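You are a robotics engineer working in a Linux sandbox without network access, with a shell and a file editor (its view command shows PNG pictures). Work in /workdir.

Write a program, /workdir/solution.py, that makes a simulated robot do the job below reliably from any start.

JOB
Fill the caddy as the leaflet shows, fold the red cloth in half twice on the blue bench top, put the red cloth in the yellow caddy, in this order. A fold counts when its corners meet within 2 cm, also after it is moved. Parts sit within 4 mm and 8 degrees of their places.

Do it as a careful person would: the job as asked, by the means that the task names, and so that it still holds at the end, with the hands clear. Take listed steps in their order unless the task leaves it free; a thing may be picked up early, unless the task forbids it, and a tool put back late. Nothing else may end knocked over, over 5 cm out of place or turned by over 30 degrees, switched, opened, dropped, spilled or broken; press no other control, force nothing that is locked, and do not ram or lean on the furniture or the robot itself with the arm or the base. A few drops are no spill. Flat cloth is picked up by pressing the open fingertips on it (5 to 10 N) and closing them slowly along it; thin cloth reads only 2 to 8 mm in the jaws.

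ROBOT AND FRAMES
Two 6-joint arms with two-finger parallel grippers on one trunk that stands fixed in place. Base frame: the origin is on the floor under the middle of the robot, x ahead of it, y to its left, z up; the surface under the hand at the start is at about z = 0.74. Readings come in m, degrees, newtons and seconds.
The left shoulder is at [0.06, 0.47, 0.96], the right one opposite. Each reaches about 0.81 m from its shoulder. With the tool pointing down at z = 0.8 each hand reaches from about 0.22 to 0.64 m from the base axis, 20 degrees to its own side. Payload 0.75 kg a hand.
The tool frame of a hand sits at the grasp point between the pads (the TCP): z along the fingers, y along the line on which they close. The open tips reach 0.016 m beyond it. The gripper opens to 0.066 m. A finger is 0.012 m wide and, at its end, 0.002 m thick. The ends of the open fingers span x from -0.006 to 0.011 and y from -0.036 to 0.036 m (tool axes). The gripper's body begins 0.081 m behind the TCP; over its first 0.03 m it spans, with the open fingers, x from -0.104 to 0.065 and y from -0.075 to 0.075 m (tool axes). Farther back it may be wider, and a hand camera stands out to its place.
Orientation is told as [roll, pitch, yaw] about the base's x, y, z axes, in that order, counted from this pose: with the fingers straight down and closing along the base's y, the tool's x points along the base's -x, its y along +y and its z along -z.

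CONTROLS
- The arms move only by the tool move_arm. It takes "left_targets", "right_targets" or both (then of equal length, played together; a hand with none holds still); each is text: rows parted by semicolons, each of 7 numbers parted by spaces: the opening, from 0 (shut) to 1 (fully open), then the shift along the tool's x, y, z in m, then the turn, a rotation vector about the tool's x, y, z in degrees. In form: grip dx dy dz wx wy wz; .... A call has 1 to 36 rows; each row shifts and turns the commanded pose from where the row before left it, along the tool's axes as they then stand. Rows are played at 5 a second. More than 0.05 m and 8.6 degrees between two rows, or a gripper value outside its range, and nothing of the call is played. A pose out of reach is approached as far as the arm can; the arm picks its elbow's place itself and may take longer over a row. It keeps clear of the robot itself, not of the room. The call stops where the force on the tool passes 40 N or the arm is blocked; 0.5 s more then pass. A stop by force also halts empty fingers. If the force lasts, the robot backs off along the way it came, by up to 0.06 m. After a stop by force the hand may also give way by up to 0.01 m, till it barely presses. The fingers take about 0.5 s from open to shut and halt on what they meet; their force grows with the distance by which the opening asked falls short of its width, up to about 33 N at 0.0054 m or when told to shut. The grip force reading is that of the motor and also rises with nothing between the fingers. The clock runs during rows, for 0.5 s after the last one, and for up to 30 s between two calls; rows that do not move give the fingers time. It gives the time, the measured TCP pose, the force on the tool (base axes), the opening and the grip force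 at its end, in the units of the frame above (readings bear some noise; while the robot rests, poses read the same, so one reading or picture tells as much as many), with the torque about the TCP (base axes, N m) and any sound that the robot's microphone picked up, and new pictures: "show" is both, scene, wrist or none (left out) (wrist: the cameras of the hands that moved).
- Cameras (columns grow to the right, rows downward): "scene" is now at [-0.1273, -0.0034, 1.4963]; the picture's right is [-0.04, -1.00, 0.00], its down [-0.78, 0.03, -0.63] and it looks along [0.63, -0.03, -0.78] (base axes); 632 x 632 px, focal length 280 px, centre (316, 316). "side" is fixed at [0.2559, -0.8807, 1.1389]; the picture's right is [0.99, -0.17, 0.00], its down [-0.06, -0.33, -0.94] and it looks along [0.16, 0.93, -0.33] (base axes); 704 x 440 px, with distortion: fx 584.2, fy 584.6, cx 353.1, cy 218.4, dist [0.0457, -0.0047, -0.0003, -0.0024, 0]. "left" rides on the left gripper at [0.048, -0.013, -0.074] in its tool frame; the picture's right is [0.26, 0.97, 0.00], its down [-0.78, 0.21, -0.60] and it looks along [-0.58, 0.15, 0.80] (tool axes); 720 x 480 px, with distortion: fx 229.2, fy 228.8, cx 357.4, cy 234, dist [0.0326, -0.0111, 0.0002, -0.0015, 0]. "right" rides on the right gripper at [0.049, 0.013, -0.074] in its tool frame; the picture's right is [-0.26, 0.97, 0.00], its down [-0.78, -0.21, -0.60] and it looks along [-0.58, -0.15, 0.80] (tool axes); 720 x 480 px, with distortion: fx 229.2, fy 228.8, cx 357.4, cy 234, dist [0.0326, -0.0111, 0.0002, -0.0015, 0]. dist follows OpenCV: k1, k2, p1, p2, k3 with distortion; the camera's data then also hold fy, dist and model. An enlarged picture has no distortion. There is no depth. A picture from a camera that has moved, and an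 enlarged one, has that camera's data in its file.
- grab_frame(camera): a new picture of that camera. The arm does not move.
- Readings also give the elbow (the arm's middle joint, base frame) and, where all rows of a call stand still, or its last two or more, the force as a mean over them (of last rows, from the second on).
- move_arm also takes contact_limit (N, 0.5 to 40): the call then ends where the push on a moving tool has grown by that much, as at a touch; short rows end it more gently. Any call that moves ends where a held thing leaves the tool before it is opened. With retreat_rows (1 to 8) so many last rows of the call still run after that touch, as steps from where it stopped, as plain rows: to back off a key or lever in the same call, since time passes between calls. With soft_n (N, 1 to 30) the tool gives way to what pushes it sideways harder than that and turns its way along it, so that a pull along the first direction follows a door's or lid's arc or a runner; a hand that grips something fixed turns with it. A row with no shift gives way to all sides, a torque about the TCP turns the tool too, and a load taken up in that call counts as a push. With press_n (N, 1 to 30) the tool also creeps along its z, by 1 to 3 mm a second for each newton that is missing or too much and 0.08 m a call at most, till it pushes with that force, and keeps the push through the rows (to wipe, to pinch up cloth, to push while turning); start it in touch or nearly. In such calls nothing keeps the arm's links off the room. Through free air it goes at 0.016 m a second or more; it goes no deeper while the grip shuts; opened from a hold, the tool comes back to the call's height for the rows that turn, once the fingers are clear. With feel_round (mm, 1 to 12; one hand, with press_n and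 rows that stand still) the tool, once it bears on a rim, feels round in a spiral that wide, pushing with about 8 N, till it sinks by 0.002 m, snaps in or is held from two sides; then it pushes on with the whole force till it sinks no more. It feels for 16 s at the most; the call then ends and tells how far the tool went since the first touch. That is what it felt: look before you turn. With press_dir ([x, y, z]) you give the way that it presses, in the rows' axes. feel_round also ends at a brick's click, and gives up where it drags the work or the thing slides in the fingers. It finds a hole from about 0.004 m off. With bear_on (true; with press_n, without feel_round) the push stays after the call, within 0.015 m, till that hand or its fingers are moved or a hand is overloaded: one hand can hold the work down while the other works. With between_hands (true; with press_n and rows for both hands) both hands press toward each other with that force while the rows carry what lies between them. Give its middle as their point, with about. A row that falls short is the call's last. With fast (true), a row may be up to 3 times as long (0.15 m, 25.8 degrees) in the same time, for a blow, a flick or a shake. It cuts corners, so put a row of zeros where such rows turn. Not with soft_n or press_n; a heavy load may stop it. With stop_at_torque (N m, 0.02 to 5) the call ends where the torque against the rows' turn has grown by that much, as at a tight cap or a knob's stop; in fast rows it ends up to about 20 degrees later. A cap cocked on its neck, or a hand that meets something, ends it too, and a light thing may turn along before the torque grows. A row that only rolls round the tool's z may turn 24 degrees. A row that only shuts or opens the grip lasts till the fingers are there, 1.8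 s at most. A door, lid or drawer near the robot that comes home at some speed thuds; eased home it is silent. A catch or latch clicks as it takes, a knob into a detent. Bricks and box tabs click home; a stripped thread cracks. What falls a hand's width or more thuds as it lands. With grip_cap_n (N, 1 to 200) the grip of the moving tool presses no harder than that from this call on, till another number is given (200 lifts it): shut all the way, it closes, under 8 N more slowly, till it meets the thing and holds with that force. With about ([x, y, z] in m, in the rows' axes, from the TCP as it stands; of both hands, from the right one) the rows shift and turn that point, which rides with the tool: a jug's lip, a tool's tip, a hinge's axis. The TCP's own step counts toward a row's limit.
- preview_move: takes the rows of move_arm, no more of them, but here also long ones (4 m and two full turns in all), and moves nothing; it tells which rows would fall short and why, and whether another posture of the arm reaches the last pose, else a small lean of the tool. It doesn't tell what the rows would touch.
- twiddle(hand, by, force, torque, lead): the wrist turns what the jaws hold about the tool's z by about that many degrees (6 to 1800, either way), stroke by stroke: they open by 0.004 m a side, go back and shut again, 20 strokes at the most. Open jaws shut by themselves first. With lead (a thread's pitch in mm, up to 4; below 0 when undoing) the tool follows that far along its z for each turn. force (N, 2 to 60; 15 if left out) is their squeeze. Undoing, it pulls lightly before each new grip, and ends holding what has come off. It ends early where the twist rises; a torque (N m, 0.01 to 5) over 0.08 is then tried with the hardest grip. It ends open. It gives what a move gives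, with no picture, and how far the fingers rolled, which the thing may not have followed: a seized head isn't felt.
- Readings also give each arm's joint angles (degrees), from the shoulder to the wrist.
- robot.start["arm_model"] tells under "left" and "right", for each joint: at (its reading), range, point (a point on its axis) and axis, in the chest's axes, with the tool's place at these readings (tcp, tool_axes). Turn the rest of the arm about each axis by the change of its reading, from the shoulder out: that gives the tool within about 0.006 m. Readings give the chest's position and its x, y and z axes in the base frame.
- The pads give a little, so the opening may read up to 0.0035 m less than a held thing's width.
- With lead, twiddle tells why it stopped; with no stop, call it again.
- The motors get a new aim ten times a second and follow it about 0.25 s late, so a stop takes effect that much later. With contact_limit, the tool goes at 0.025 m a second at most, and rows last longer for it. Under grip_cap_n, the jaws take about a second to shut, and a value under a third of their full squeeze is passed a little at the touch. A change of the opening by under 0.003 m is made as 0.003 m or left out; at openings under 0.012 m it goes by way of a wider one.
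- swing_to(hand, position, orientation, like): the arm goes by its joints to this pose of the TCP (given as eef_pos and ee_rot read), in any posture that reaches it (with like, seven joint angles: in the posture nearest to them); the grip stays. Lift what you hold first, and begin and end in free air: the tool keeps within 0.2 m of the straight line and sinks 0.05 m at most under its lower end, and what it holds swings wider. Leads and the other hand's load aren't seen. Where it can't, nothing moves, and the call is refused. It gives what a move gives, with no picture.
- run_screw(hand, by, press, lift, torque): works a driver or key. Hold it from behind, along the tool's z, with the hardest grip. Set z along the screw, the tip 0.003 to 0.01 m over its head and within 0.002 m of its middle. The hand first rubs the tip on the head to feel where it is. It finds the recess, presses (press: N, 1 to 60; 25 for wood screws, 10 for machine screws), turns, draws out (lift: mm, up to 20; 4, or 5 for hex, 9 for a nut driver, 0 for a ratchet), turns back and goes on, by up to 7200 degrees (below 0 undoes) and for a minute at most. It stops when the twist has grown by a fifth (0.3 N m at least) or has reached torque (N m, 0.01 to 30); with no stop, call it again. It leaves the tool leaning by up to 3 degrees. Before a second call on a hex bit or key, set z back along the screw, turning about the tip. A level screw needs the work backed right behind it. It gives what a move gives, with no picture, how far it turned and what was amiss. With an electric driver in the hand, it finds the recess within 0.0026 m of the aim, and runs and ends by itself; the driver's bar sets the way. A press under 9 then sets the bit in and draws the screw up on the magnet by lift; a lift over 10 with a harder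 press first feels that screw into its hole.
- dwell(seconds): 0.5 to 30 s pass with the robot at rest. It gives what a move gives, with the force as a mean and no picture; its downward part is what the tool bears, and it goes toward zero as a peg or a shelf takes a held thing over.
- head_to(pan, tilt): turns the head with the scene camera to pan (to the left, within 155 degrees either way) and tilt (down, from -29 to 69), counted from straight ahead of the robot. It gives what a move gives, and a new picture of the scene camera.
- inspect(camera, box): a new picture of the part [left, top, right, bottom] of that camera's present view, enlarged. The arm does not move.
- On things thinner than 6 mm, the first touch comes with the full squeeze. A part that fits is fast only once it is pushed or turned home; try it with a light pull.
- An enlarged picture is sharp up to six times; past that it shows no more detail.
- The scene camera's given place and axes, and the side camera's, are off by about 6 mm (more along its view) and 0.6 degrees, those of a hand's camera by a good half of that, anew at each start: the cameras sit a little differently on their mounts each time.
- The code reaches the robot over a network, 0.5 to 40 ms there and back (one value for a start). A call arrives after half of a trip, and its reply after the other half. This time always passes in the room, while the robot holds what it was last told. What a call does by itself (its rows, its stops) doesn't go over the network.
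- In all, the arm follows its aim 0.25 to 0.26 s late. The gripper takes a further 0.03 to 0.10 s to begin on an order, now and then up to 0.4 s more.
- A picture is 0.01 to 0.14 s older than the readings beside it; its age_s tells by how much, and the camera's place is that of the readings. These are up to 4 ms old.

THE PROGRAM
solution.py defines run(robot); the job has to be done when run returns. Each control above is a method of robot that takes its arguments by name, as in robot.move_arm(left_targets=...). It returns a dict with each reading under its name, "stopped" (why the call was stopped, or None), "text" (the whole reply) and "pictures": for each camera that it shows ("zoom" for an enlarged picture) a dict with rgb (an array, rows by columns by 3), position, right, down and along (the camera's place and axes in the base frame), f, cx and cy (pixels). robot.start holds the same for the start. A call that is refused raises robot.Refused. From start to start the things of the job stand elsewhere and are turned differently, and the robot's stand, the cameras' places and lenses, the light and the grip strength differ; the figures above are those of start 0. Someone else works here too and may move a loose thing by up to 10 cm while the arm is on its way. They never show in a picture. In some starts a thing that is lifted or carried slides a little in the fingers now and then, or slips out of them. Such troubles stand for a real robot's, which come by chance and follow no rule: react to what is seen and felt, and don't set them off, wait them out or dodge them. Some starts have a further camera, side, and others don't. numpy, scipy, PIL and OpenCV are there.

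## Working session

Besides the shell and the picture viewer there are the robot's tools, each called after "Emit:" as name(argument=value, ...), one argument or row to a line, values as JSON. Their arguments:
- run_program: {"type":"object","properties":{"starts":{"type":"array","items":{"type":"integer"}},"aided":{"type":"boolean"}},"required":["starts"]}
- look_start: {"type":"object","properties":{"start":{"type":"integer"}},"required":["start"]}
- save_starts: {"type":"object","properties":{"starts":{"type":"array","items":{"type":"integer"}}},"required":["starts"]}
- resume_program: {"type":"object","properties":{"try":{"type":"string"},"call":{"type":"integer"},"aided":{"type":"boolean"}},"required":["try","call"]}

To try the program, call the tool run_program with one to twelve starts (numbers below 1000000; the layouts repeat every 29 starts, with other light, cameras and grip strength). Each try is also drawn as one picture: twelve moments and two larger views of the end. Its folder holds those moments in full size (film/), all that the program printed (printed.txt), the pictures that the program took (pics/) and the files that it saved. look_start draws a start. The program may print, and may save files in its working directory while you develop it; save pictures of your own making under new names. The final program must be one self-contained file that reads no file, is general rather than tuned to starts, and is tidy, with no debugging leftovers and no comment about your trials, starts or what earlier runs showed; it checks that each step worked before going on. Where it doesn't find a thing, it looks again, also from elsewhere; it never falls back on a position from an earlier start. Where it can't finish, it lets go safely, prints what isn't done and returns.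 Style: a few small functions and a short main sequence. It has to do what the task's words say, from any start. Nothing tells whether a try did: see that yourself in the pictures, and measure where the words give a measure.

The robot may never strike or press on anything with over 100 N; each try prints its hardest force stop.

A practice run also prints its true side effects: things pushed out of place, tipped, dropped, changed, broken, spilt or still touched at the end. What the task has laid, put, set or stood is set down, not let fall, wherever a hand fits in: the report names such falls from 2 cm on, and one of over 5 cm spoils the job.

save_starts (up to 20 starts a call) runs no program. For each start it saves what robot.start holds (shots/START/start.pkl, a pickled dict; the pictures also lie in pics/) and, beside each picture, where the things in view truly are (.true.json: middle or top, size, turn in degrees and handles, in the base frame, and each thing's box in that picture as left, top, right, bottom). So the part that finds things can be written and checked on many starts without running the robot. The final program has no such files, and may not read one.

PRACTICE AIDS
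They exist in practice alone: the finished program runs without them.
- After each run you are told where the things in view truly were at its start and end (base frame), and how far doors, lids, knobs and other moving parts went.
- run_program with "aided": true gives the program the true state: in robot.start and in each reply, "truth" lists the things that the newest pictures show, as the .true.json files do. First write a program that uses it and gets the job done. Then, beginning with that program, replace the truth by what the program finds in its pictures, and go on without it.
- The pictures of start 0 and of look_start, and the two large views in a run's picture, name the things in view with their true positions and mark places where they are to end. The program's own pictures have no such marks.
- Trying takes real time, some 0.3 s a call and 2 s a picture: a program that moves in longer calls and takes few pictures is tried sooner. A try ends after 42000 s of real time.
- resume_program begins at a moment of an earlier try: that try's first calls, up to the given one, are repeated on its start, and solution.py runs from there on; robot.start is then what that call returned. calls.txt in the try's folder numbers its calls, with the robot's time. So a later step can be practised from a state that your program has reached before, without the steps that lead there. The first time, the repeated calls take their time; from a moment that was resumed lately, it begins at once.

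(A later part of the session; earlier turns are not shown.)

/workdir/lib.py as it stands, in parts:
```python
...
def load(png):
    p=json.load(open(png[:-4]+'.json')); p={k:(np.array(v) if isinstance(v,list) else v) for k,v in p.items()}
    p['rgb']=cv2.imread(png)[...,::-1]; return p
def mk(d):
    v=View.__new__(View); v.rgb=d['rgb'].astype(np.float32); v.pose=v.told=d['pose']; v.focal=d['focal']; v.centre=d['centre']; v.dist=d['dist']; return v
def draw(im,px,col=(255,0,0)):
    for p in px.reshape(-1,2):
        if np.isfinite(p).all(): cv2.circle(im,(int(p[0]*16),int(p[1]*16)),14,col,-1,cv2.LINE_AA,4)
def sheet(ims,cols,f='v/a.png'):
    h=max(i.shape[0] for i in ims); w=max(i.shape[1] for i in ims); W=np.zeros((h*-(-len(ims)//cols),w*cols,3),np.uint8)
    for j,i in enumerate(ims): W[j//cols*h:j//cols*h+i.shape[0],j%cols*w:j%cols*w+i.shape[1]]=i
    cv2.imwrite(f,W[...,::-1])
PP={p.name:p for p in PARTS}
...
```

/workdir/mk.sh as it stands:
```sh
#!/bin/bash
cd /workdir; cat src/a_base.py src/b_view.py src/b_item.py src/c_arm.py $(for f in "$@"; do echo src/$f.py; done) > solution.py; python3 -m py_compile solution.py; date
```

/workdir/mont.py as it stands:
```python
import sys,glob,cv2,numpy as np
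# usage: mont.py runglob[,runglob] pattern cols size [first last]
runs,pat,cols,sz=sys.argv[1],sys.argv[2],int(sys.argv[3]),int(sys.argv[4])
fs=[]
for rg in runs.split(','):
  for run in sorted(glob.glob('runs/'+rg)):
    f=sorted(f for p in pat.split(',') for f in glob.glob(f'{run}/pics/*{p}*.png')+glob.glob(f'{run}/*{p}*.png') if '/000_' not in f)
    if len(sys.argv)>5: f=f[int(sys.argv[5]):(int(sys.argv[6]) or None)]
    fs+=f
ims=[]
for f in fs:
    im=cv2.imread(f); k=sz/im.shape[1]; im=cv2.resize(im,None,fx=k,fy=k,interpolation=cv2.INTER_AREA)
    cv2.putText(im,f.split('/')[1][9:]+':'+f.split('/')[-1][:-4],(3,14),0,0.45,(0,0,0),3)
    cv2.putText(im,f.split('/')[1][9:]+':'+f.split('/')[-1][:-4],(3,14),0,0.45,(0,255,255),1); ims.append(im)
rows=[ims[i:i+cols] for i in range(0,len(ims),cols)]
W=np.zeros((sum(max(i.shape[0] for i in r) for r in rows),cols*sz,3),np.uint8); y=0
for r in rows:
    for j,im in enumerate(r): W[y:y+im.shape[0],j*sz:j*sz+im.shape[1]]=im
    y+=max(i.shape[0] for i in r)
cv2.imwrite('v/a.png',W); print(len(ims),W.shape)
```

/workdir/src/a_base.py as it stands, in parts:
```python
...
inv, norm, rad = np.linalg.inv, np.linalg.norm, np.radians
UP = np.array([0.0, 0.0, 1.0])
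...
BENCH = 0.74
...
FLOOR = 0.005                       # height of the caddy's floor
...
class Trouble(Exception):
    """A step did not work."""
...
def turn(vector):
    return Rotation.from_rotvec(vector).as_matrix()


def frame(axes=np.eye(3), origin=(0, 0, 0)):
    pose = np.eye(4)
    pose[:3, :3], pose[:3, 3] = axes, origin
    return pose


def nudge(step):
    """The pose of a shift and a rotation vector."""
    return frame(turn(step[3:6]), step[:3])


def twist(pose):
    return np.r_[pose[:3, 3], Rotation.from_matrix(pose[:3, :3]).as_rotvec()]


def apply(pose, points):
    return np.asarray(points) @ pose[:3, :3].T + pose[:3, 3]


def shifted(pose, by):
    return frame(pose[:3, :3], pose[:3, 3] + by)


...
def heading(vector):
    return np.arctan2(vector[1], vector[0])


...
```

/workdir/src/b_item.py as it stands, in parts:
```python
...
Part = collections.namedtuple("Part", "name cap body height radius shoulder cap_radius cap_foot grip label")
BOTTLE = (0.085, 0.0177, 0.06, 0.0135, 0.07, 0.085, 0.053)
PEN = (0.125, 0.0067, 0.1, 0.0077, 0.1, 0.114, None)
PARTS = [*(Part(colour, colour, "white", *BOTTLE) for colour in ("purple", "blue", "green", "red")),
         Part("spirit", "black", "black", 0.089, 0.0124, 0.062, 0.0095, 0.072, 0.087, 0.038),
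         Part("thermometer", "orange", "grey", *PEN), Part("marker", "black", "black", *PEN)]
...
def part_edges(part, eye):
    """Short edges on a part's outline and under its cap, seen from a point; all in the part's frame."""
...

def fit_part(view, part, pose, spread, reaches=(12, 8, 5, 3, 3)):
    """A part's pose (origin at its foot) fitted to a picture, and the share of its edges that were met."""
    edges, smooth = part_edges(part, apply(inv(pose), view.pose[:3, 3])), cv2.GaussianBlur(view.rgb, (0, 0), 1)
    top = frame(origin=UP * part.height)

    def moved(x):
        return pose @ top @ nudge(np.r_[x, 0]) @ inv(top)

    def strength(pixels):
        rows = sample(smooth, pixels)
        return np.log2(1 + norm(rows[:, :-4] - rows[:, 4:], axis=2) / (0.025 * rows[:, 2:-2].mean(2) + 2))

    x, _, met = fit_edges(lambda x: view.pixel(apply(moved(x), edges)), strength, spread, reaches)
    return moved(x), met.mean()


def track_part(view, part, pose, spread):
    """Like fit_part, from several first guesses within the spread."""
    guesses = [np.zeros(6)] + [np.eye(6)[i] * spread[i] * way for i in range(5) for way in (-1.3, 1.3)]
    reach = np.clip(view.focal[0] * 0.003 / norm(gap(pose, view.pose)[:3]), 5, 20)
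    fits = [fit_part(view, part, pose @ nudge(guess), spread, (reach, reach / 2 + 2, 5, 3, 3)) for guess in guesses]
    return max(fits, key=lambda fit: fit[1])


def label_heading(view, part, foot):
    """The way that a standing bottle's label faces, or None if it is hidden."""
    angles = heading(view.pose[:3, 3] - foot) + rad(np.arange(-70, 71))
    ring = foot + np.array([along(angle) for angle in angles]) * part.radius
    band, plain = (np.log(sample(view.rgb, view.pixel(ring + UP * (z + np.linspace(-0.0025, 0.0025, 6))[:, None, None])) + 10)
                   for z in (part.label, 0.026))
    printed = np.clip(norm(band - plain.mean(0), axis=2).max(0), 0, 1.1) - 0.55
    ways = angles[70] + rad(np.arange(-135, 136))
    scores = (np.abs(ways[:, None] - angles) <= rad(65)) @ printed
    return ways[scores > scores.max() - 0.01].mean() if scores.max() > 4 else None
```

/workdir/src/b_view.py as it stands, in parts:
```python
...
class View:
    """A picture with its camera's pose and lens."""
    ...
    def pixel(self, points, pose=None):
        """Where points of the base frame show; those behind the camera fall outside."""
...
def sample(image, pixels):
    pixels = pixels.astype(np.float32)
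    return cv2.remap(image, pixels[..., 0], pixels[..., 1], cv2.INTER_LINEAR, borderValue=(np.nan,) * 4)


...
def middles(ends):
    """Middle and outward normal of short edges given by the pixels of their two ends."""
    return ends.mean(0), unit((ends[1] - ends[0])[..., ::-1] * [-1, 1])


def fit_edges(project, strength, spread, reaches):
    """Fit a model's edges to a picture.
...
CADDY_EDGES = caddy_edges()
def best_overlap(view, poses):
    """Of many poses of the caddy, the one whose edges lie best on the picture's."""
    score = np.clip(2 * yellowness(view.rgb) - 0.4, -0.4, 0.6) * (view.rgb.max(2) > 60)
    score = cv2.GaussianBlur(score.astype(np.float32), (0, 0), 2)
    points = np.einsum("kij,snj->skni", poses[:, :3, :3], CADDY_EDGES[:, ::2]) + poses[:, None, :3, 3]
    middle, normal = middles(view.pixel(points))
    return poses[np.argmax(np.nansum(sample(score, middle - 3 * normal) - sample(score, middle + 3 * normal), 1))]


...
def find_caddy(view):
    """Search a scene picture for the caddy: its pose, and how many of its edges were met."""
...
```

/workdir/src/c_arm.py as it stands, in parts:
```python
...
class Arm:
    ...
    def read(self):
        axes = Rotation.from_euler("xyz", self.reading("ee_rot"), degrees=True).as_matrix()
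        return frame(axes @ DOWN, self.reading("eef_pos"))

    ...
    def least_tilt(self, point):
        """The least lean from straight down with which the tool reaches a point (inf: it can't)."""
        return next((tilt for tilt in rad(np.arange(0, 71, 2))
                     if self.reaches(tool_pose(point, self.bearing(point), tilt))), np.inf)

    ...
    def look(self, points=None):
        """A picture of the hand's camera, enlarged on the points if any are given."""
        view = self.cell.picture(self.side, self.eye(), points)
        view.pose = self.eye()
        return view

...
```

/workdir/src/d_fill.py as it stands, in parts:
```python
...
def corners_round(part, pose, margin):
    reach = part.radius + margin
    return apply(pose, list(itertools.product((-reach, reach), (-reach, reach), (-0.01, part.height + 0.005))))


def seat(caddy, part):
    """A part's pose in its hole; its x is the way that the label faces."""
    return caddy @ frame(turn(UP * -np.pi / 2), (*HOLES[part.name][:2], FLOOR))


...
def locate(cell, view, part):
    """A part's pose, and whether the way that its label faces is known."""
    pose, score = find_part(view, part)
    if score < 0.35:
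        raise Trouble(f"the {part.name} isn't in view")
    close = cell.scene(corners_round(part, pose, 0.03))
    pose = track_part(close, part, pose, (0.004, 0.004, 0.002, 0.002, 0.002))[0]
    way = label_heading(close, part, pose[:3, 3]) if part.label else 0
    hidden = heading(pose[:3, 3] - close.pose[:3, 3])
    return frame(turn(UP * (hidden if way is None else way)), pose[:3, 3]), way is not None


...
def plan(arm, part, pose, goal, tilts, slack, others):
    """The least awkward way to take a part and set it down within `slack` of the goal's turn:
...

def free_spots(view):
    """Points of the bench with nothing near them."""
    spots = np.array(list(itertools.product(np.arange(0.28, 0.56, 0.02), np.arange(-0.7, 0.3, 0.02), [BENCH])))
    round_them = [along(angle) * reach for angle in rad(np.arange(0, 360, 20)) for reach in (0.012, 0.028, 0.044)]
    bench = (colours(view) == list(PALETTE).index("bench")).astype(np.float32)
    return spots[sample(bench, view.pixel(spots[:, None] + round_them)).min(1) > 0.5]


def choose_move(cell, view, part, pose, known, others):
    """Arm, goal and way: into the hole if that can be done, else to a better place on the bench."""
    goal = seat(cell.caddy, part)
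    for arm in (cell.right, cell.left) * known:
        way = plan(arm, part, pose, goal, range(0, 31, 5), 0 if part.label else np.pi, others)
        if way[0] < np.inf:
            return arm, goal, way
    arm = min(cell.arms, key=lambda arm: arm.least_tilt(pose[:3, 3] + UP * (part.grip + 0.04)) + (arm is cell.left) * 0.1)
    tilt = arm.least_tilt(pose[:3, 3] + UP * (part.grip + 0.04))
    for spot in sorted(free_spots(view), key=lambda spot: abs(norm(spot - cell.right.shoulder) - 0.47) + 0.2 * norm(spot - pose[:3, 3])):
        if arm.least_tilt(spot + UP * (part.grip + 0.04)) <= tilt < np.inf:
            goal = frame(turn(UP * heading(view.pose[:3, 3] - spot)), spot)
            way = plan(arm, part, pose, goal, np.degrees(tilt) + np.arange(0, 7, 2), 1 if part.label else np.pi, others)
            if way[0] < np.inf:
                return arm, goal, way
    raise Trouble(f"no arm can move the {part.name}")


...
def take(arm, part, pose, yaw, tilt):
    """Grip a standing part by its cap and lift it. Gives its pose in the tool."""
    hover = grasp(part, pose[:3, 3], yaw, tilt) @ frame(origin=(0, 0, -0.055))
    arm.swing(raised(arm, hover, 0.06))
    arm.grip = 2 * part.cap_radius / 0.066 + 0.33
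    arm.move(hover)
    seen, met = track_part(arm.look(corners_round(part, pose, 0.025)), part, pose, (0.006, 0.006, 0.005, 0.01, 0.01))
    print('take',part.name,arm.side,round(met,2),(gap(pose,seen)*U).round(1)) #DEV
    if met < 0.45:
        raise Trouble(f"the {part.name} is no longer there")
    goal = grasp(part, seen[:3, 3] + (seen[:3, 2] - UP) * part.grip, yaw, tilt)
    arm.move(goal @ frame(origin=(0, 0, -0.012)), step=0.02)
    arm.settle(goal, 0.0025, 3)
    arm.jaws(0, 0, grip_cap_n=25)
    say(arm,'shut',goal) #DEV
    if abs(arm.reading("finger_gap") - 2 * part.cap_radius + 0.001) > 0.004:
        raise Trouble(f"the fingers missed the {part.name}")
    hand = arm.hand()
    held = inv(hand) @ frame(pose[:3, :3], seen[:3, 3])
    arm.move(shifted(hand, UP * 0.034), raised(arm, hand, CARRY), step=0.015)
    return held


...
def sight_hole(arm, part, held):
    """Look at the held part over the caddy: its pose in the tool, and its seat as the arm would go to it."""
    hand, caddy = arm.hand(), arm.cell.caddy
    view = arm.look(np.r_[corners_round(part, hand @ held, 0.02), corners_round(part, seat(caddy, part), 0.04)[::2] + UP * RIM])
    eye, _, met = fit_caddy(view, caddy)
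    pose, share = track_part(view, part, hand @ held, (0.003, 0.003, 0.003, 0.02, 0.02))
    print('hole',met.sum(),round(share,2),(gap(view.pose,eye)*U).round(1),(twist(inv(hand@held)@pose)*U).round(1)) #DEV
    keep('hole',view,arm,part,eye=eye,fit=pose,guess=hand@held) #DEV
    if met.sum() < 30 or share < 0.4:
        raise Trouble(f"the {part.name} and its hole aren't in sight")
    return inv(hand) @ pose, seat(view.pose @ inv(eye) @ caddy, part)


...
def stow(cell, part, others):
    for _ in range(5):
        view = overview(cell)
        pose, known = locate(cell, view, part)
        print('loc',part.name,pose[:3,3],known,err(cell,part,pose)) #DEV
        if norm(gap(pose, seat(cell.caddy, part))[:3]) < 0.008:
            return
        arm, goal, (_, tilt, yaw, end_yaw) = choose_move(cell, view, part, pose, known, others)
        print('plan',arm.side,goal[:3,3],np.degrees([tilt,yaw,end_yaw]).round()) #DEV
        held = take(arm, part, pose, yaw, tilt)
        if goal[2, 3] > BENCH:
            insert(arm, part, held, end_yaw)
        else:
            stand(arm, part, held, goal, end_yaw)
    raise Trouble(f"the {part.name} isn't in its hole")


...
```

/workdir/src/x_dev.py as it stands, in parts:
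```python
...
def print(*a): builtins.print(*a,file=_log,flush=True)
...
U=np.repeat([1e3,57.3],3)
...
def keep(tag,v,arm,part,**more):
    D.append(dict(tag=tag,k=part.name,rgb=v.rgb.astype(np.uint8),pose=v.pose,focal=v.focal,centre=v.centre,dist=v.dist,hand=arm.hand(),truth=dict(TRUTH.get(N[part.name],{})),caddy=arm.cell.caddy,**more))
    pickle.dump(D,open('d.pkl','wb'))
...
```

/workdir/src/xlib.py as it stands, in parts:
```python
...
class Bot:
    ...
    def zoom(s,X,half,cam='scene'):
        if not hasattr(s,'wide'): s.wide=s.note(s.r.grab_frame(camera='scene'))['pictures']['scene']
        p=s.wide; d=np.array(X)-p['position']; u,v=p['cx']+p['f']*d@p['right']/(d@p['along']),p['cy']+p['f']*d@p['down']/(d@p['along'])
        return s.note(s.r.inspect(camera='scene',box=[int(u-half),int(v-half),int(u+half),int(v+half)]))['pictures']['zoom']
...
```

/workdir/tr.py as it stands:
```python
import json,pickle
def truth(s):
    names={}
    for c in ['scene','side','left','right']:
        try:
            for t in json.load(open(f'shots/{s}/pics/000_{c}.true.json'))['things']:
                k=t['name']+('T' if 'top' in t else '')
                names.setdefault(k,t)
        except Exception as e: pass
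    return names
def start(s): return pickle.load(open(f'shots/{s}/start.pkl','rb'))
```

```bash
cd /workdir; head -3 runs/015_start21/log.txt; wc -l src/[a-d]*.py; python3 mont.py '015_start21,015_start1' zoom 3 480 -3 0
```

```text
loc purple [ 0.34  -0.176  0.74 ] False (array([ 1.1, -0.9,  0.2]), -20, 0)
plan right [ 0.44 -0.62  0.74] [  0. 120. 323.]
take purple right 0.39 [-0.2 -0.7  0.5  0.4  0.8 -0. ]
   90 src/a_base.py
  108 src/b_item.py
  183 src/b_view.py
  305 src/c_arm.py
  208 src/d_fill.py
  894 total
6 (960, 1440, 3)
```

View /workdir/v/a.png

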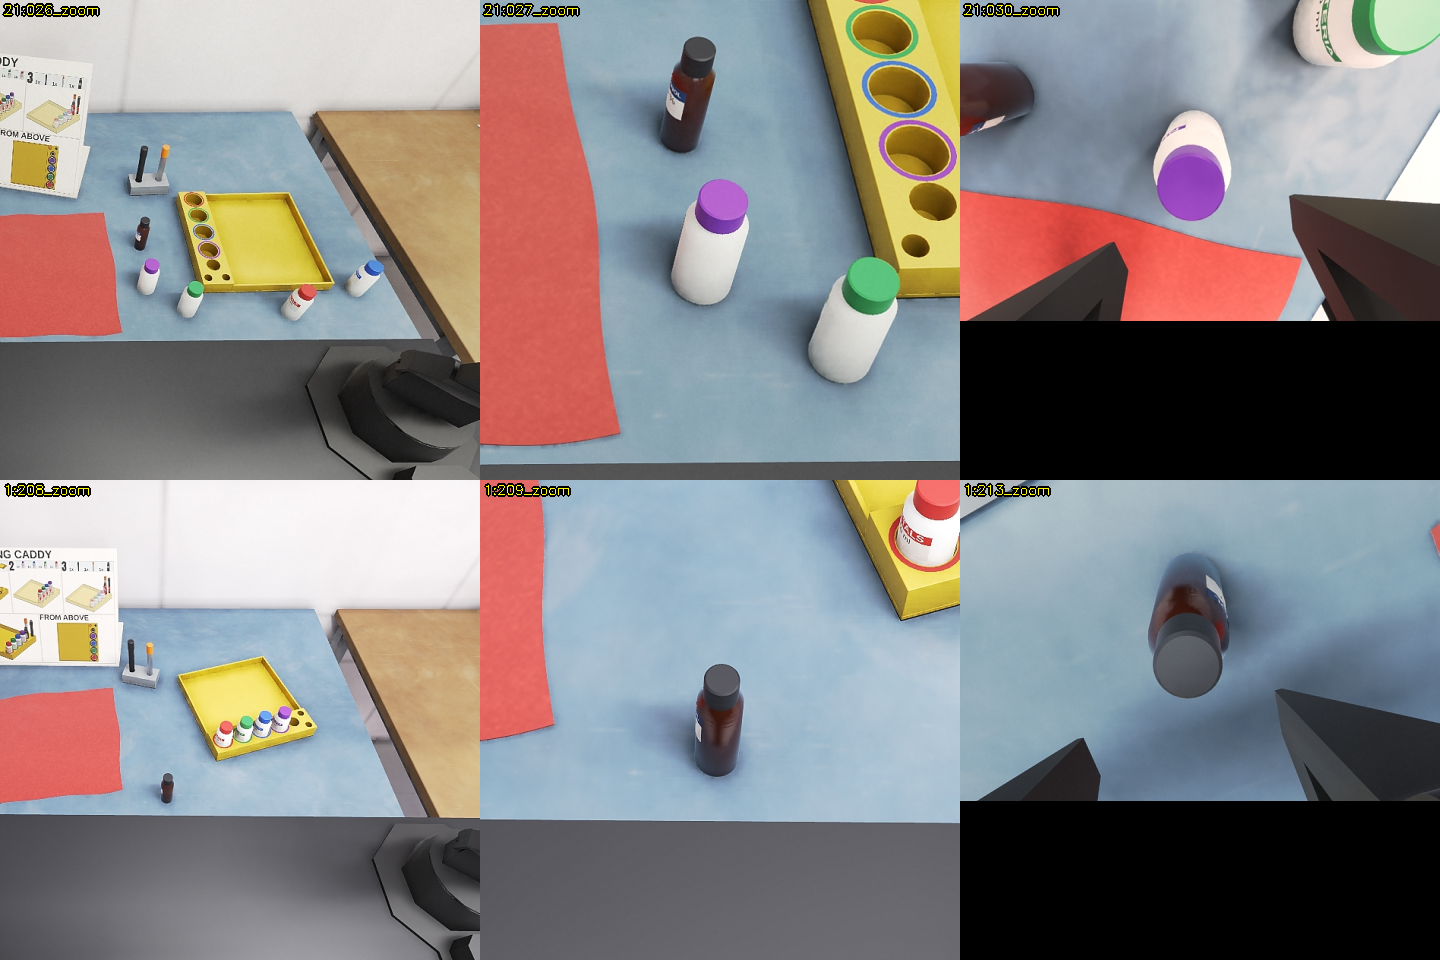

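```bash
cd /workdir; python3 - <<'E'
s=open('src/b_item.py').read()
a=s.index("def fit_part("); b=s.index("def label_heading")
s=s[:a]+'''def contrast(before, after):
    """Over 1 where two colours differ clearly."""
    return norm(before - after, axis=-1) / (0.0125 * (before + after).mean(-1) + 2)


def fit_part(view, part, pose, spread):
    """A part's pose (origin at its foot) fitted to a picture, and the share of its edges that were met.

    The spread bounds the shift of its top and its lean from the given pose.
    """
    edges = part_edges(part, apply(inv(pose), view.pose[:3, 3])) - UP * part.height
    smooth, blurred = (cv2.GaussianBlur(view.rgb, (0, 0), sigma) for sigma in (1, 2.5))
    steps = np.random.default_rng(0).uniform(-1, 1, (3000, 6)) * np.r_[spread, 0]
    tops = pose @ frame(origin=UP * part.height) @ np.array([nudge(step) for step in steps])
    middle, normal = middles(view.pixel(apply_each(tops, edges[:, ::2])))
    scores = np.nansum(np.minimum(contrast(sample(blurred, middle + 2 * normal), sample(blurred, middle - 2 * normal)), 6), 1)

    def strength(pixels):
        rows = sample(smooth, pixels)
        return np.log2(1 + contrast(rows[:, :-4], rows[:, 4:]))

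    fits = []
    for top in tops[np.argsort(-scores)[:6]]:
        x, _, met = fit_edges(lambda x: view.pixel(apply(top @ nudge(np.r_[x, 0]), edges)), strength,
                              np.array(spread) / 2, (10, 6, 4, 3, 3))
        fits.append((top @ nudge(np.r_[x, 0]) @ frame(origin=-UP * part.height), met.mean()))
    return max(fits, key=lambda fit: fit[1])


'''+s[b:]
open('src/b_item.py','w').write(s)
s=open('src/a_base.py').read()
s=s.replace('''def shifted(''','''def apply_each(poses, edges):
    return np.einsum("kij,snj->skni", poses[:, :3, :3], edges) + poses[:, None, :3, 3]


def shifted(''')
open('src/a_base.py','w').write(s)
s=open('src/b_view.py').read()
s=s.replace('''    points = np.einsum("kij,snj->skni", poses[:, :3, :3], CADDY_EDGES[:, ::2]) + poses[:, None, :3, 3]
    middle, normal = middles(view.pixel(points))''','''    middle, normal = middles(view.pixel(apply_each(poses, CADDY_EDGES[:, ::2])))''')
open('src/b_view.py','w').write(s)
E
cat > /tmp/r8.py <<'E'
exec(open('/workdir/lib.py').read())
rng=np.random.default_rng(1); U=np.repeat([1e3,57.3],3); np.set_printoptions(precision=1)
for s in (23,21):
  D=pickle.load(open(f'runs/013_start{s}/d.pkl','rb'))
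  for d in D:
    if d['tag'] not in ('pre','bay','hole') or (s==21 and d['tag']=='hole' and d['k']!='purple'): continue
    p=PP[d['k']]; v=mk(d); t=d['truth']
    pose=frame(origin=apply(d['G'],t['centre'])-UP*p.height/2)
    sp=np.array([.013,.013,.008,.03,.03] if d['tag']=='pre' else [.006,.006,.008,.07,.07]); F=[];M=[]; t0=time.time()
    for i in range(4):
        g=pose@frame(origin=UP*p.height)@nudge(np.r_[sp*rng.uniform(-.6,.6,5),0])@frame(origin=-UP*p.height)
        f,met=fit_part(v,p,g,sp); F.append(twist(inv(pose)@f)[:5]*U[:5]); M.append(round(float(met),2))
    print(s,d['k'][:5],d['tag'],M,np.median(F,0),np.ptp(F,axis=0),f'{(time.time()-t0)/4:.1f}s')
E
python3 /tmp/r8.py
```

```text
23 purpl pre [0.87, 0.87, 0.89, 0.88] [ 1.4  0.1  0.7  0.1 -0.4] [0.  0.  0.1 0.  0. ] 0.2s
23 purpl bay [0.86, 0.9, 0.87, 0.89] [ 0.9  0.1  1.2 -0.1 -0.4] [0.  0.  0.1 0.  0. ] 0.2s
23 purpl hole [0.64, 0.65, 0.65, 0.64] [ 0.4 -0.7  1.2 -0.4 -0.5] [0.  0.  0.2 0.  0.1] 0.2s
23 blue pre [0.81, 0.95, 0.97, 0.96] [ 0.9  1.3  1.   0.2 -0.3] [0.1 0.1 0.2 0.1 0. ] 0.2s
23 blue bay [0.92, 0.92, 0.91, 0.91] [ 1.1 -0.6  1.2  0.  -0.5] [0.1 0.  0.1 0.  0. ] 0.2s
23 blue hole [0.58, 0.56, 0.66, 0.71] [ 0.7  0.3  0.4  0.1 -0.5] [2.6 1.  0.8 1.  2.4] 0.3s
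23 spiri pre [0.88, 0.88, 0.86, 0.88] [ 0.9  1.5  0.5  0.9 -1.4] [0.5 0.2 1.2 0.3 0.6] 0.3s
23 spiri bay [0.86, 0.85, 0.85, 0.8] [ 3.4 -0.3  0.9 -0.2 -2.4] [1.4 0.1 0.4 0.  1.2] 0.2s
23 spiri hole [0.43, 0.54, 0.52, 0.53] [ 1.  -0.5  2.  -0.2 -1.1] [2.  0.1 6.2 0.  1.4] 0.3s
23 therm pre [0.74, 0.77, 0.77, 0.76] [-0.8 -1.6  5.   0.5 -0.8] [1.  0.5 0.5 0.4 0.8] 0.3s
23 therm bay [0.78, 0.82, 0.85, 0.83] [ 3.2 -1.7  3.  -0.8 -3.1] [4.  0.6 0.1 0.3 2.1] 0.3s
23 therm hole [0.46, 0.5, 0.48, 0.51] [ 4.6 -0.2 -4.3 -0.  -2.1] [ 9.2  3.8 20.   1.1  2.5] 0.3s
23 marke pre [0.72, 0.72, 0.71, 0.73] [ 4.   0.5  3.   0.6 -0.8] [0.2 0.2 0.1 0.1 0.1] 0.3s
23 marke bay [0.86, 0.84, 0.85, 0.86] [ 6.5  0.8  2.8 -0.1 -1.7] [0.  0.  0.1 0.  0.2] 0.3s
23 marke hole [0.09, 0.09, 0.15, 0.13] [ 3.  -1.9  1.4 -0.3 -1.4] [12.4  2.5 13.4  2.9  6.6] 0.3s
21 purpl pre [1.0, 0.93, 1.0, 1.0] [ 0.4 -2.9  1.6  0.  -0.3] [0.1 0.1 0.4 0.2 0.1] 0.2s
21 purpl bay [0.94, 0.96, 0.96, 0.93] [-0.   2.   1.   0.5 -0.3] [0.1 0.1 0.1 0.  0. ] 0.2s
21 purpl hole [0.77, 0.79, 0.75, 0.8] [-0.2  0.5  1.6  0.5 -0. ] [0.2 0.  1.1 0.  0.2] 0.2s
21 blue pre [0.88, 0.88, 0.93, 0.86] [0.1 4.7 1.6 0.5 0.5] [0.7 1.1 0.7 0.9 0.6] 0.2s
21 blue bay [0.93, 0.93, 0.93, 0.94] [ 0.6  1.2  1.4 -0.1 -0.6] [0.  0.  0.1 0.  0. ] 0.2s
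21 spiri pre [0.77, 0.78, 0.76, 0.78] [ 2.5 -0.7  1.8  0.3 -1.5] [3.6 0.8 2.4 0.8 3.2] 0.2s
21 spiri bay [0.75, 0.75, 0.75, 0.75] [ 2.3  1.   1.  -0.5 -2. ] [3.5 1.6 0.4 1.2 2.7] 0.2s
21 therm pre [0.76, 0.77, 0.76, 0.77] [ 0.7 -0.6  4.4  0.1 -0.7] [1.  0.2 0.8 0.2 0.7] 0.3s
21 therm bay [0.92, 0.89, 0.91, 0.9] [-0.4  0.7  2.9 -0.2 -1.4] [0.1 0.1 0.3 0.  0.1] 0.3s
21 marke pre [0.71, 0.71, 0.72, 0.71] [-0.  -1.   3.2 -0.  -0.2] [0.9 0.3 0.4 0.2 0.5] 0.3s
21 marke bay [0.91, 0.92, 0.93, 0.92] [-0.5  0.5  2.2 -0.6 -1. ] [0.1 0.  0.3 0.  0.1] 0.3s
```

```bash
cd /workdir; python3 - <<'E'
s=open('src/b_item.py').read()
s=s.replace("0.07, 0.085, 0.053)","0.07, 0.087, 0.053)").replace("0.072, 0.087, 0.038)","0.072, 0.089, 0.038)")
open('src/b_item.py','w').write(s)
s=open('src/d_fill.py').read()
s=s.replace("track_part(close, part, pose, (0.004, 0.004, 0.002, 0.002, 0.002))","fit_part(close, part, pose, (0.009, 0.009, 0.003, 0.003, 0.003))")
s=s.replace("""    seen, met = track_part(arm.look(corners_round(part, pose, 0.025)), part, pose, (0.006, 0.006, 0.005, 0.01, 0.01))
""","""    view = arm.look(corners_round(part, pose, 0.025))
    seen, met = fit_part(view, part, pose, (0.015, 0.015, 0.009, 0.02, 0.02))
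    keep('take',view,arm,part,fit=seen,guess=pose) #DEV
""")
s=s.replace("track_part(view, part, hand @ held, (0.003, 0.003, 0.003, 0.02, 0.02))","fit_part(view, part, hand @ held, (0.005, 0.005, 0.005, 0.04, 0.04))")
a=s.index("    arm = min(cell.arms, key"); b=s.index('    raise Trouble(f"no arm can move')
s=s[:a]+'''    top = UP * (part.grip + 0.04)
    arm = min(cell.arms, key=lambda arm: arm.least_tilt(pose[:3, 3] + top) + (arm is cell.left) * 0.1)
    tilt = arm.least_tilt(pose[:3, 3] + top)
    spots = free_spots(view, cell.caddy)
    for spot in sorted(spots, key=lambda spot: abs(norm(spot - cell.right.shoulder) - 0.47) + 0.2 * norm(spot - pose[:3, 3])):
        lean = max(tilt, arm.least_tilt(spot + top))
        if lean <= max(tilt, rad(25)) < np.inf:
            goal = frame(turn(UP * heading(view.pose[:3, 3] - spot)), spot)
            way = plan(arm, part, pose, goal, np.degrees(lean) + np.arange(0, 7, 2), np.pi if known else 1, others)
            if way[0] < np.inf:
                return arm, goal, way
'''+s[b:]
s=s.replace("def free_spots(view):","def free_spots(view, caddy):").replace('"""Points of the bench with nothing near them."""','"""Points of the bench with nothing near them, and one in the caddy\'s bay."""')
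s=s.replace("    return spots[sample(bench, view.pixel(spots[:, None] + round_them)).min(1) > 0.5]","    return [*spots[sample(bench, view.pixel(spots[:, None] + round_them)).min(1) > 0.5], apply(caddy, (-0.06, 0, FLOOR))]")
s=s.replace("        if goal[2, 3] > BENCH:\n","        if np.allclose(goal, seat(cell.caddy, part)):\n")
open('src/d_fill.py','w').write(s)
E
./mk.sh d_fill x_dev e11
```

```text
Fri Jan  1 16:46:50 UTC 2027
```

Emit:
run_program(
  starts=[21,1,4,8],
  aided=true,
)

```text
start 21: the program ran to its end; ended at 331 s after 318 calls; force stops 0; side effects: none; picture: runs/016_start21/film.png
truly, at the start (base frame, m): red capped bottle middle [0.276, -0.443, 0.782], turned 178.0 degrees; green capped bottle middle [0.284, -0.244, 0.782], turned 101.0 degrees; blue capped bottle middle [0.326, -0.587, 0.782], turned 141.0 degrees; purple capped bottle middle [0.334, -0.172, 0.782], turned 89.0 degrees; small spirit bottle middle [0.439, -0.173, 0.785], turned -179.0 degrees; thermometer case middle [0.614, -0.236, 0.807], turned -87.0 degrees; black labelling marker middle [0.612, -0.188, 0.807], turned -87.0 degrees; red cloth middle [0.377, 0.079, 0.741], its own corners [[0.209, 0.266, 0.741], [0.237, -0.115, 0.742], [0.536, -0.102, 0.741], [0.508, 0.278, 0.741]], 100% lying open; blue bench top top [0.56, -0.045, 0.74], turned -90.0 degrees; yellow caddy top [0.447, -0.434, 0.745], turned 91.0 degrees; yellow caddy middle [0.447, -0.406, 0.757], turned 91.0 degrees; pen stand middle [0.613, -0.212, 0.755], turned -87.0 degrees
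truly, at the end (base frame, m): red capped bottle middle [0.544, -0.303, 0.787], turned 91.0 degrees; green capped bottle middle [0.497, -0.304, 0.787], turned 87.0 degrees; blue capped bottle middle [0.45, -0.305, 0.787], turned 92.0 degrees; purple capped bottle middle [0.402, -0.308, 0.787], turned 91.0 degrees; small spirit bottle middle [0.366, -0.307, 0.789], turned 88.0 degrees; thermometer case middle [0.336, -0.326, 0.807], turned -74.0 degrees; black labelling marker middle [0.612, -0.188, 0.807], turned -87.0 degrees; red cloth middle [0.377, 0.079, 0.741], its own corners [[0.209, 0.266, 0.741], [0.237, -0.115, 0.742], [0.536, -0.102, 0.741], [0.508, 0.278, 0.741]], 100% lying open; blue bench top top [0.56, -0.045, 0.74], turned -90.0 degrees; yellow caddy top [0.447, -0.434, 0.745], turned 91.0 degrees

start 1: the program ran to its end; ended at 243 s after 233 calls; force stops 0; side effects: none; picture: runs/016_start1/film.png
truly, at the start (base frame, m): red capped bottle middle [0.308, -0.314, 0.782], turned -110.0 degrees; green capped bottle middle [0.263, -0.097, 0.782], turned -115.0 degrees; blue capped bottle middle [0.271, -0.213, 0.782], turned -103.0 degrees; purple capped bottle middle [0.295, -0.425, 0.782], turned 11.0 degrees; small spirit bottle middle [0.258, -0.034, 0.785], turned 154.0 degrees; thermometer case middle [0.597, 0.004, 0.807], turned -104.0 degrees; black labelling marker middle [0.609, 0.05, 0.807], turned -104.0 degrees; red cloth middle [0.398, 0.266, 0.741], its own corners [[0.214, 0.437, 0.741], [0.277, 0.059, 0.742], [0.573, 0.1, 0.741], [0.51, 0.477, 0.741]], 100% lying open; blue bench top top [0.56, 0.105, 0.74], turned -90.0 degrees; yellow caddy top [0.537, -0.219, 0.745], turned -163.0 degrees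; yellow caddy middle [0.51, -0.227, 0.757], turned -163.0 degrees; pen stand middle [0.603, 0.027, 0.755], turned -104.0 degrees
truly, at the end (base frame, m): red capped bottle middle [0.385, -0.162, 0.787], turned -162.0 degrees; green capped bottle middle [0.398, -0.208, 0.787], turned -161.0 degrees; blue capped bottle middle [0.413, -0.252, 0.787], turned -162.0 degrees; purple capped bottle middle [0.426, -0.297, 0.787], turned -162.0 degrees; small spirit bottle middle [0.438, -0.332, 0.789], turned -163.0 degrees; thermometer case middle [0.597, 0.004, 0.807], turned -104.0 degrees; black labelling marker middle [0.609, 0.05, 0.807], turned -104.0 degrees; red cloth middle [0.398, 0.266, 0.741], its own corners [[0.214, 0.437, 0.741], [0.277, 0.059, 0.742], [0.573, 0.1, 0.741], [0.51, 0.477, 0.741]], 100% lying open; blue bench top top [0.56, 0.105, 0.74], turned -90.0 degrees; yellow caddy top [0.537, -0.219, 0.745], turned -163.0 degrees; blue cool pack middle [0.31, -0.905, 0.748], turned -6.0 degrees

start 4: the program ran to its end; ended at 25 s after 24 calls; force stops 0; side effects: none; picture: runs/016_start4/film.png
truly, at the start (base frame, m): red capped bottle middle [0.252, -0.052, 0.782], turned -31.0 degrees; green capped bottle middle [0.256, 0.159, 0.782], turned 145.0 degrees; blue capped bottle middle [0.381, -0.259, 0.782], turned -142.0 degrees; purple capped bottle middle [0.441, 0.159, 0.782], turned 21.0 degrees; small spirit bottle middle [0.338, 0.136, 0.785], turned -162.0 degrees; thermometer case middle [0.622, 0.222, 0.807], turned -84.0 degrees; black labelling marker middle [0.617, 0.27, 0.807], turned -84.0 degrees; red cloth middle [0.404, 0.432, 0.741], its own corners [[0.226, 0.61, 0.741], [0.275, 0.23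, 0.742], [0.573, 0.26, 0.741], [0.523, 0.638, 0.741]], 100% lying open; blue bench top top [0.56, 0.305, 0.74], turned -90.0 degrees; yellow caddy top [0.468, -0.044, 0.745], turned -177.0 degrees; yellow caddy middle [0.44, -0.045, 0.757], turned -177.0 degrees; pen stand middle [0.62, 0.246, 0.755], turned -84.0 degrees; leaflet middle [0.776, 0.413, 0.873], turned -86.0 degrees
truly, at the end (base frame, m): red capped bottle middle [0.252, -0.052, 0.782], turned -31.0 degrees; green capped bottle middle [0.256, 0.159, 0.782], turned 145.0 degrees; blue capped bottle middle [0.381, -0.259, 0.782], turned -142.0 degrees; purple capped bottle middle [0.441, 0.159, 0.782], turned 21.0 degrees; small spirit bottle middle [0.338, 0.136, 0.785], turned -162.0 degrees; thermometer case middle [0.622, 0.222, 0.807], turned -84.0 degrees; black labelling marker middle [0.617, 0.27, 0.807], turned -84.0 degrees; red cloth middle [0.404, 0.432, 0.741], its own corners [[0.226, 0.61, 0.741], [0.275, 0.23, 0.742], [0.573, 0.26, 0.741], [0.523, 0.638, 0.741]], 100% lying open; blue bench top top [0.56, 0.305, 0.74], turned -90.0 degrees; yellow caddy top [0.468, -0.044, 0.745], turned -177.0 degrees; blue cool pack middle [0.31, -0.705, 0.748], turned -6.0 degrees

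start 8: the program ran to its end; ended at 39 s after 34 calls; force stops 0; side effects: caddy purple is still touched; caddy purple does not stay where it was left; picture: runs/016_start8/film.png
truly, at the start (base frame, m): red capped bottle middle [0.301, -0.214, 0.782], turned -134.0 degrees; green capped bottle middle [0.348, 0.022, 0.782], turned -23.0 degrees; blue capped bottle middle [0.331, -0.366, 0.782], turned 43.0 degrees; purple capped bottle middle [0.292, -0.295, 0.782], turned -166.0 degrees; small spirit bottle middle [0.321, -0.09, 0.785], turned 96.0 degrees; thermometer case middle [0.649, 0.074, 0.807], turned -92.0 degrees; black labelling marker middle [0.65, 0.122, 0.807], turned -92.0 degrees; red cloth middle [0.459, 0.298, 0.741], its own corners [[0.291, 0.485, 0.741], [0.32, 0.103, 0.742], [0.618, 0.117, 0.741], [0.589, 0.498, 0.741]], 100% lying open; blue bench top top [0.61, 0.155, 0.74], turned -90.0 degrees; yellow caddy top [0.575, -0.189, 0.745], turned -130.0 degrees; pen stand middle [0.65, 0.098, 0.755], turned -92.0 degrees; yellow caddy middle [0.557, -0.21, 0.757], turned -130.0 degrees
truly, at the end (base frame, m): red capped bottle middle [0.301, -0.214, 0.782], turned -134.0 degrees; green capped bottle middle [0.348, 0.022, 0.782], turned -23.0 degrees; blue capped bottle middle [0.331, -0.366, 0.782], turned 43.0 degrees; purple capped bottle middle [0.497, -0.304, 0.867], turned -130.0 degrees; small spirit bottle middle [0.321, -0.09, 0.785], turned 96.0 degrees; thermometer case middle [0.649, 0.074, 0.807], turned -92.0 degrees; black labelling marker middle [0.65, 0.122, 0.807], turned -92.0 degrees; red cloth middle [0.459, 0.298, 0.741], its own corners [[0.291, 0.485, 0.741], [0.32, 0.103, 0.742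], [0.618, 0.117, 0.741], [0.589, 0.498, 0.741]], 100% lying open; blue bench top top [0.61, 0.155, 0.74], turned -90.0 degrees; yellow caddy top [0.575, -0.189, 0.745], turned -130.0 degrees; yellow caddy middle [0.557, -0.21, 0.757], turned -130.0 degrees
```

```bash
cd /workdir; for s in 21 1 4 8; do echo "== $s"; grep -v '^  low\|^shut\|^    ' runs/016_start$s/log.txt | cut -c1-150 | tail -14; done
```

```text
== 21
loc spirit [ 0.376 -0.313  0.739] True (array([ 4.8, -2.6, -5.1]), 155, 0)
loc thermometer [ 0.619 -0.239  0.745] True (array([ 0.7, -0.5,  0.5]), 177, 0)
plan right [ 0.341 -0.33   0.745] [10. 20. 31.]
take thermometer right 0.76 [-1.3 -0.2  2.2 -0.  -0.4  0. ]
hole 81 0.67 [ 2.4 -0.5  1.6  0.3  0.3  0.2] [ 0.6  1.1 -1.5 -0.3 -0.9 -0. ]
hole 64 0.79 [ 1.7 -1.  -1.1  0.6 -0.2  0.3] [-0.3 -0.6 -0.3 -0.3  0.3  0. ]
Traceback (most recent call last):
  File "solution.py", line 942, in run
  File "solution.py", line 960, in run
  File "solution.py", line 905, in fill
  File "solution.py", line 889, in stow
  File "solution.py", line 728, in locate
<run_path>.Trouble: the thermometer isn't in view

== 1
loc red [ 0.382 -0.172  0.739] True (array([ 5.2, -0.5, -5.6]), 56, 0)
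loc spirit [ 0.251 -0.041  0.742] True (array([0.9, 1.9, 1. ]), 1, 0)
plan right [ 0.429 -0.342  0.745] [  0. 340. 382.]
take spirit right 0.8 [-2.9 -1.3 -2.4 -0.2 -0.2 -0. ]
hole 85 0.69 [ 0.1 -0.6  0.9 -0.   0.2 -0. ] [-0.8 -0.1  0.2  0.1 -0.2 -0. ]
hole 89 0.76 [ 3.2  3.1  0.8 -1.1  1.  -0.5] [ 0.1  0.1  0.   0.1 -0.   0. ]
loc spirit [0.635 0.046 0.74 ] False (array([205.6, 387.7,  -4.2]), -103, 0)
bot)
  File "solution.py", line 960, in run
  File "solution.py", line 905, in fill
  File "solution.py", line 893, in stow
  File "solution.py", line 788, in choose_move
<run_path>.Trouble: no arm can move the spirit

== 4
loc purple [0.449 0.171 0.739] False (array([ 1.4,  0.1, -0.3]), 85, 0)
bot)
  File "solution.py", line 960, in run
  File "solution.py", line 905, in fill
  File "solution.py", line 893, in stow
  File "solution.py", line 788, in choose_move
<run_path>.Trouble: no arm can move the purple

== 8
loc purple [ 0.287 -0.294  0.738] True (array([ 1.7, -2. , -1.2]), -1, 0)
plan right [ 0.49  -0.303  0.745] [  0. 350. 386.]
take purple right 0.97 [ 0.1 -0.5  0.5  0.1 -0.4 -0. ]
hole 13 0.9 [ 1.1 -0.6 -2.1  0.7 -0.2  0.5] [ 0.3  0.4  0.3 -0.5 -0.7  0. ]
ne 960, in run
  File "solution.py", line 905, in fill
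  File "solution.py", line 897, in stow
  File "solution.py", line 871, in insert
  File "solution.py", line 856, in sight_hole
<run_path>.Trouble: the purple and its hole aren't in sight
```

```bash
cd /workdir; cat > /tmp/r9.py <<'E'
exec(open('/workdir/lib.py').read())
ims=[]
for run,idx in (('016_start8',[-1]),('016_start21',[-2,-1]),('016_start1',[-2,-1])):
  D=pickle.load(open(f'runs/{run}/d.pkl','rb'))
  for i in idx:
    d=D[i]; p=PP[d['k']]; v=mk(d); im=d['rgb'].copy(); f=d['fit']
    draw(im,v.pixel(apply(f,part_edges(p,apply(inv(f),v.pose[:3,3]))[0]))); draw(im,v.pixel(apply(d['caddy'],CADDY_EDGES[0]),d['eye']),(0,0,255)); ims.append(cv2.resize(im,None,fx=.75,fy=.75,interpolation=cv2.INTER_AREA))
im=cv2.imread(sorted(glob.glob('runs/016_start4/pics/*zoom.png'))[-1])[...,::-1]; ims.append(cv2.resize(im,(360,360)))
sheet(ims,3)
E
python3 /tmp/r9.py
```

```text
(no output)
```

View /workdir/v/a.png

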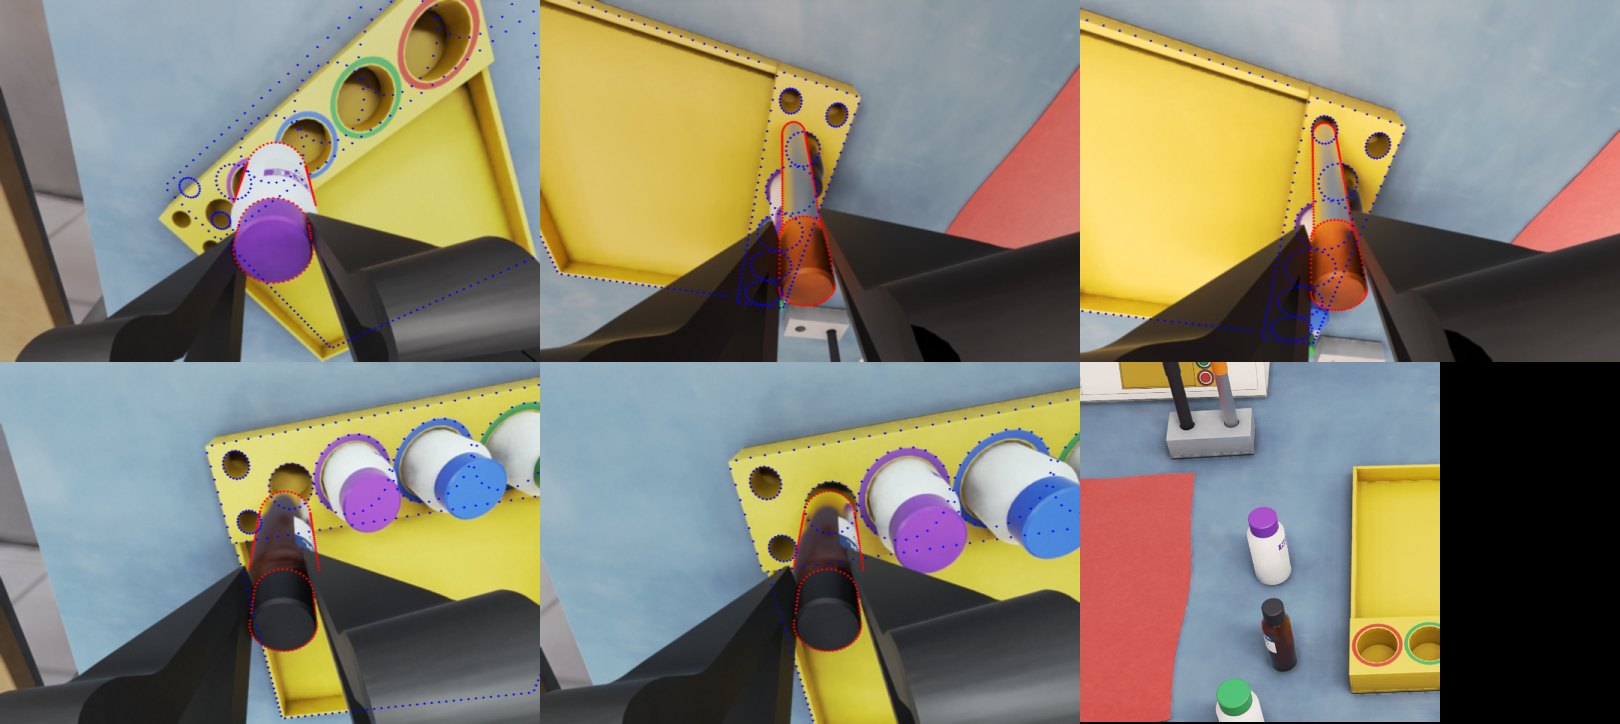

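```bash
cd /workdir; cat > /tmp/r10.py <<'E'
exec(open('/workdir/lib.py').read())
ims=[]
for run in ('016_start8','016_start21','016_start1','016_start4'):
    fs=[f for f in sorted(glob.glob(f'runs/{run}/pics/*zoom.png')) if json.load(open(f[:-4]+'.json'))['position'][2]>1.4]
    o=[]
    for f in fs:
        v=View(load(f))
        if v.focal[0]>900: continue
        c,m=find_caddy(v); o.append(f"{c[0,3]:.3f},{c[1,3]:.3f},{np.degrees(heading(c[:,0])):.0f}:{m}")
        last=v,c
    print(run,v.focal[0],o)
    v,c=last; red, green, blue = v.rgb.transpose(2, 0, 1); im=v.rgb.astype(np.uint8).copy(); im[(green - blue > 0.42 * red) & (red > 0.9 * green) & (red > 40)]//=2
    draw(im,v.pixel(apply(c,CADDY_EDGES[0,::2])),(0,0,255)); ims.append(im[100:480])
sheet(ims,2)
E
python3 /tmp/r10.py
```

```text
016_start8 1645.2 ['0.523,-0.200,-131:149']
016_start21 573.4 ['0.452,-0.409,91:219', '0.453,-0.409,91:217', '0.452,-0.409,91:231', '0.452,-0.409,91:228', '0.452,-0.409,91:226', '0.452,-0.409,91:225', '0.452,-0.409,91:227', '0.452,-0.410,91:219', '0.453,-0.410,91:219', '0.452,-0.409,91:211', '0.452,-0.409,91:212', '0.452,-0.409,91:199', '0.451,-0.409,91:199', '0.452,-0.409,91:192']
016_start1 1940.5 ['0.502,-0.237,-163:209', '0.502,-0.237,-163:210', '0.502,-0.237,-163:218', '0.502,-0.238,-163:214', '0.502,-0.237,-163:214', '0.502,-0.237,-163:214', '0.502,-0.237,-163:222', '0.502,-0.237,-163:218', '0.502,-0.237,-163:217', '0.502,-0.237,-163:218', '0.503,-0.237,-163:192']
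016_start4 1651.8 ['0.448,-0.033,-177:188']
```

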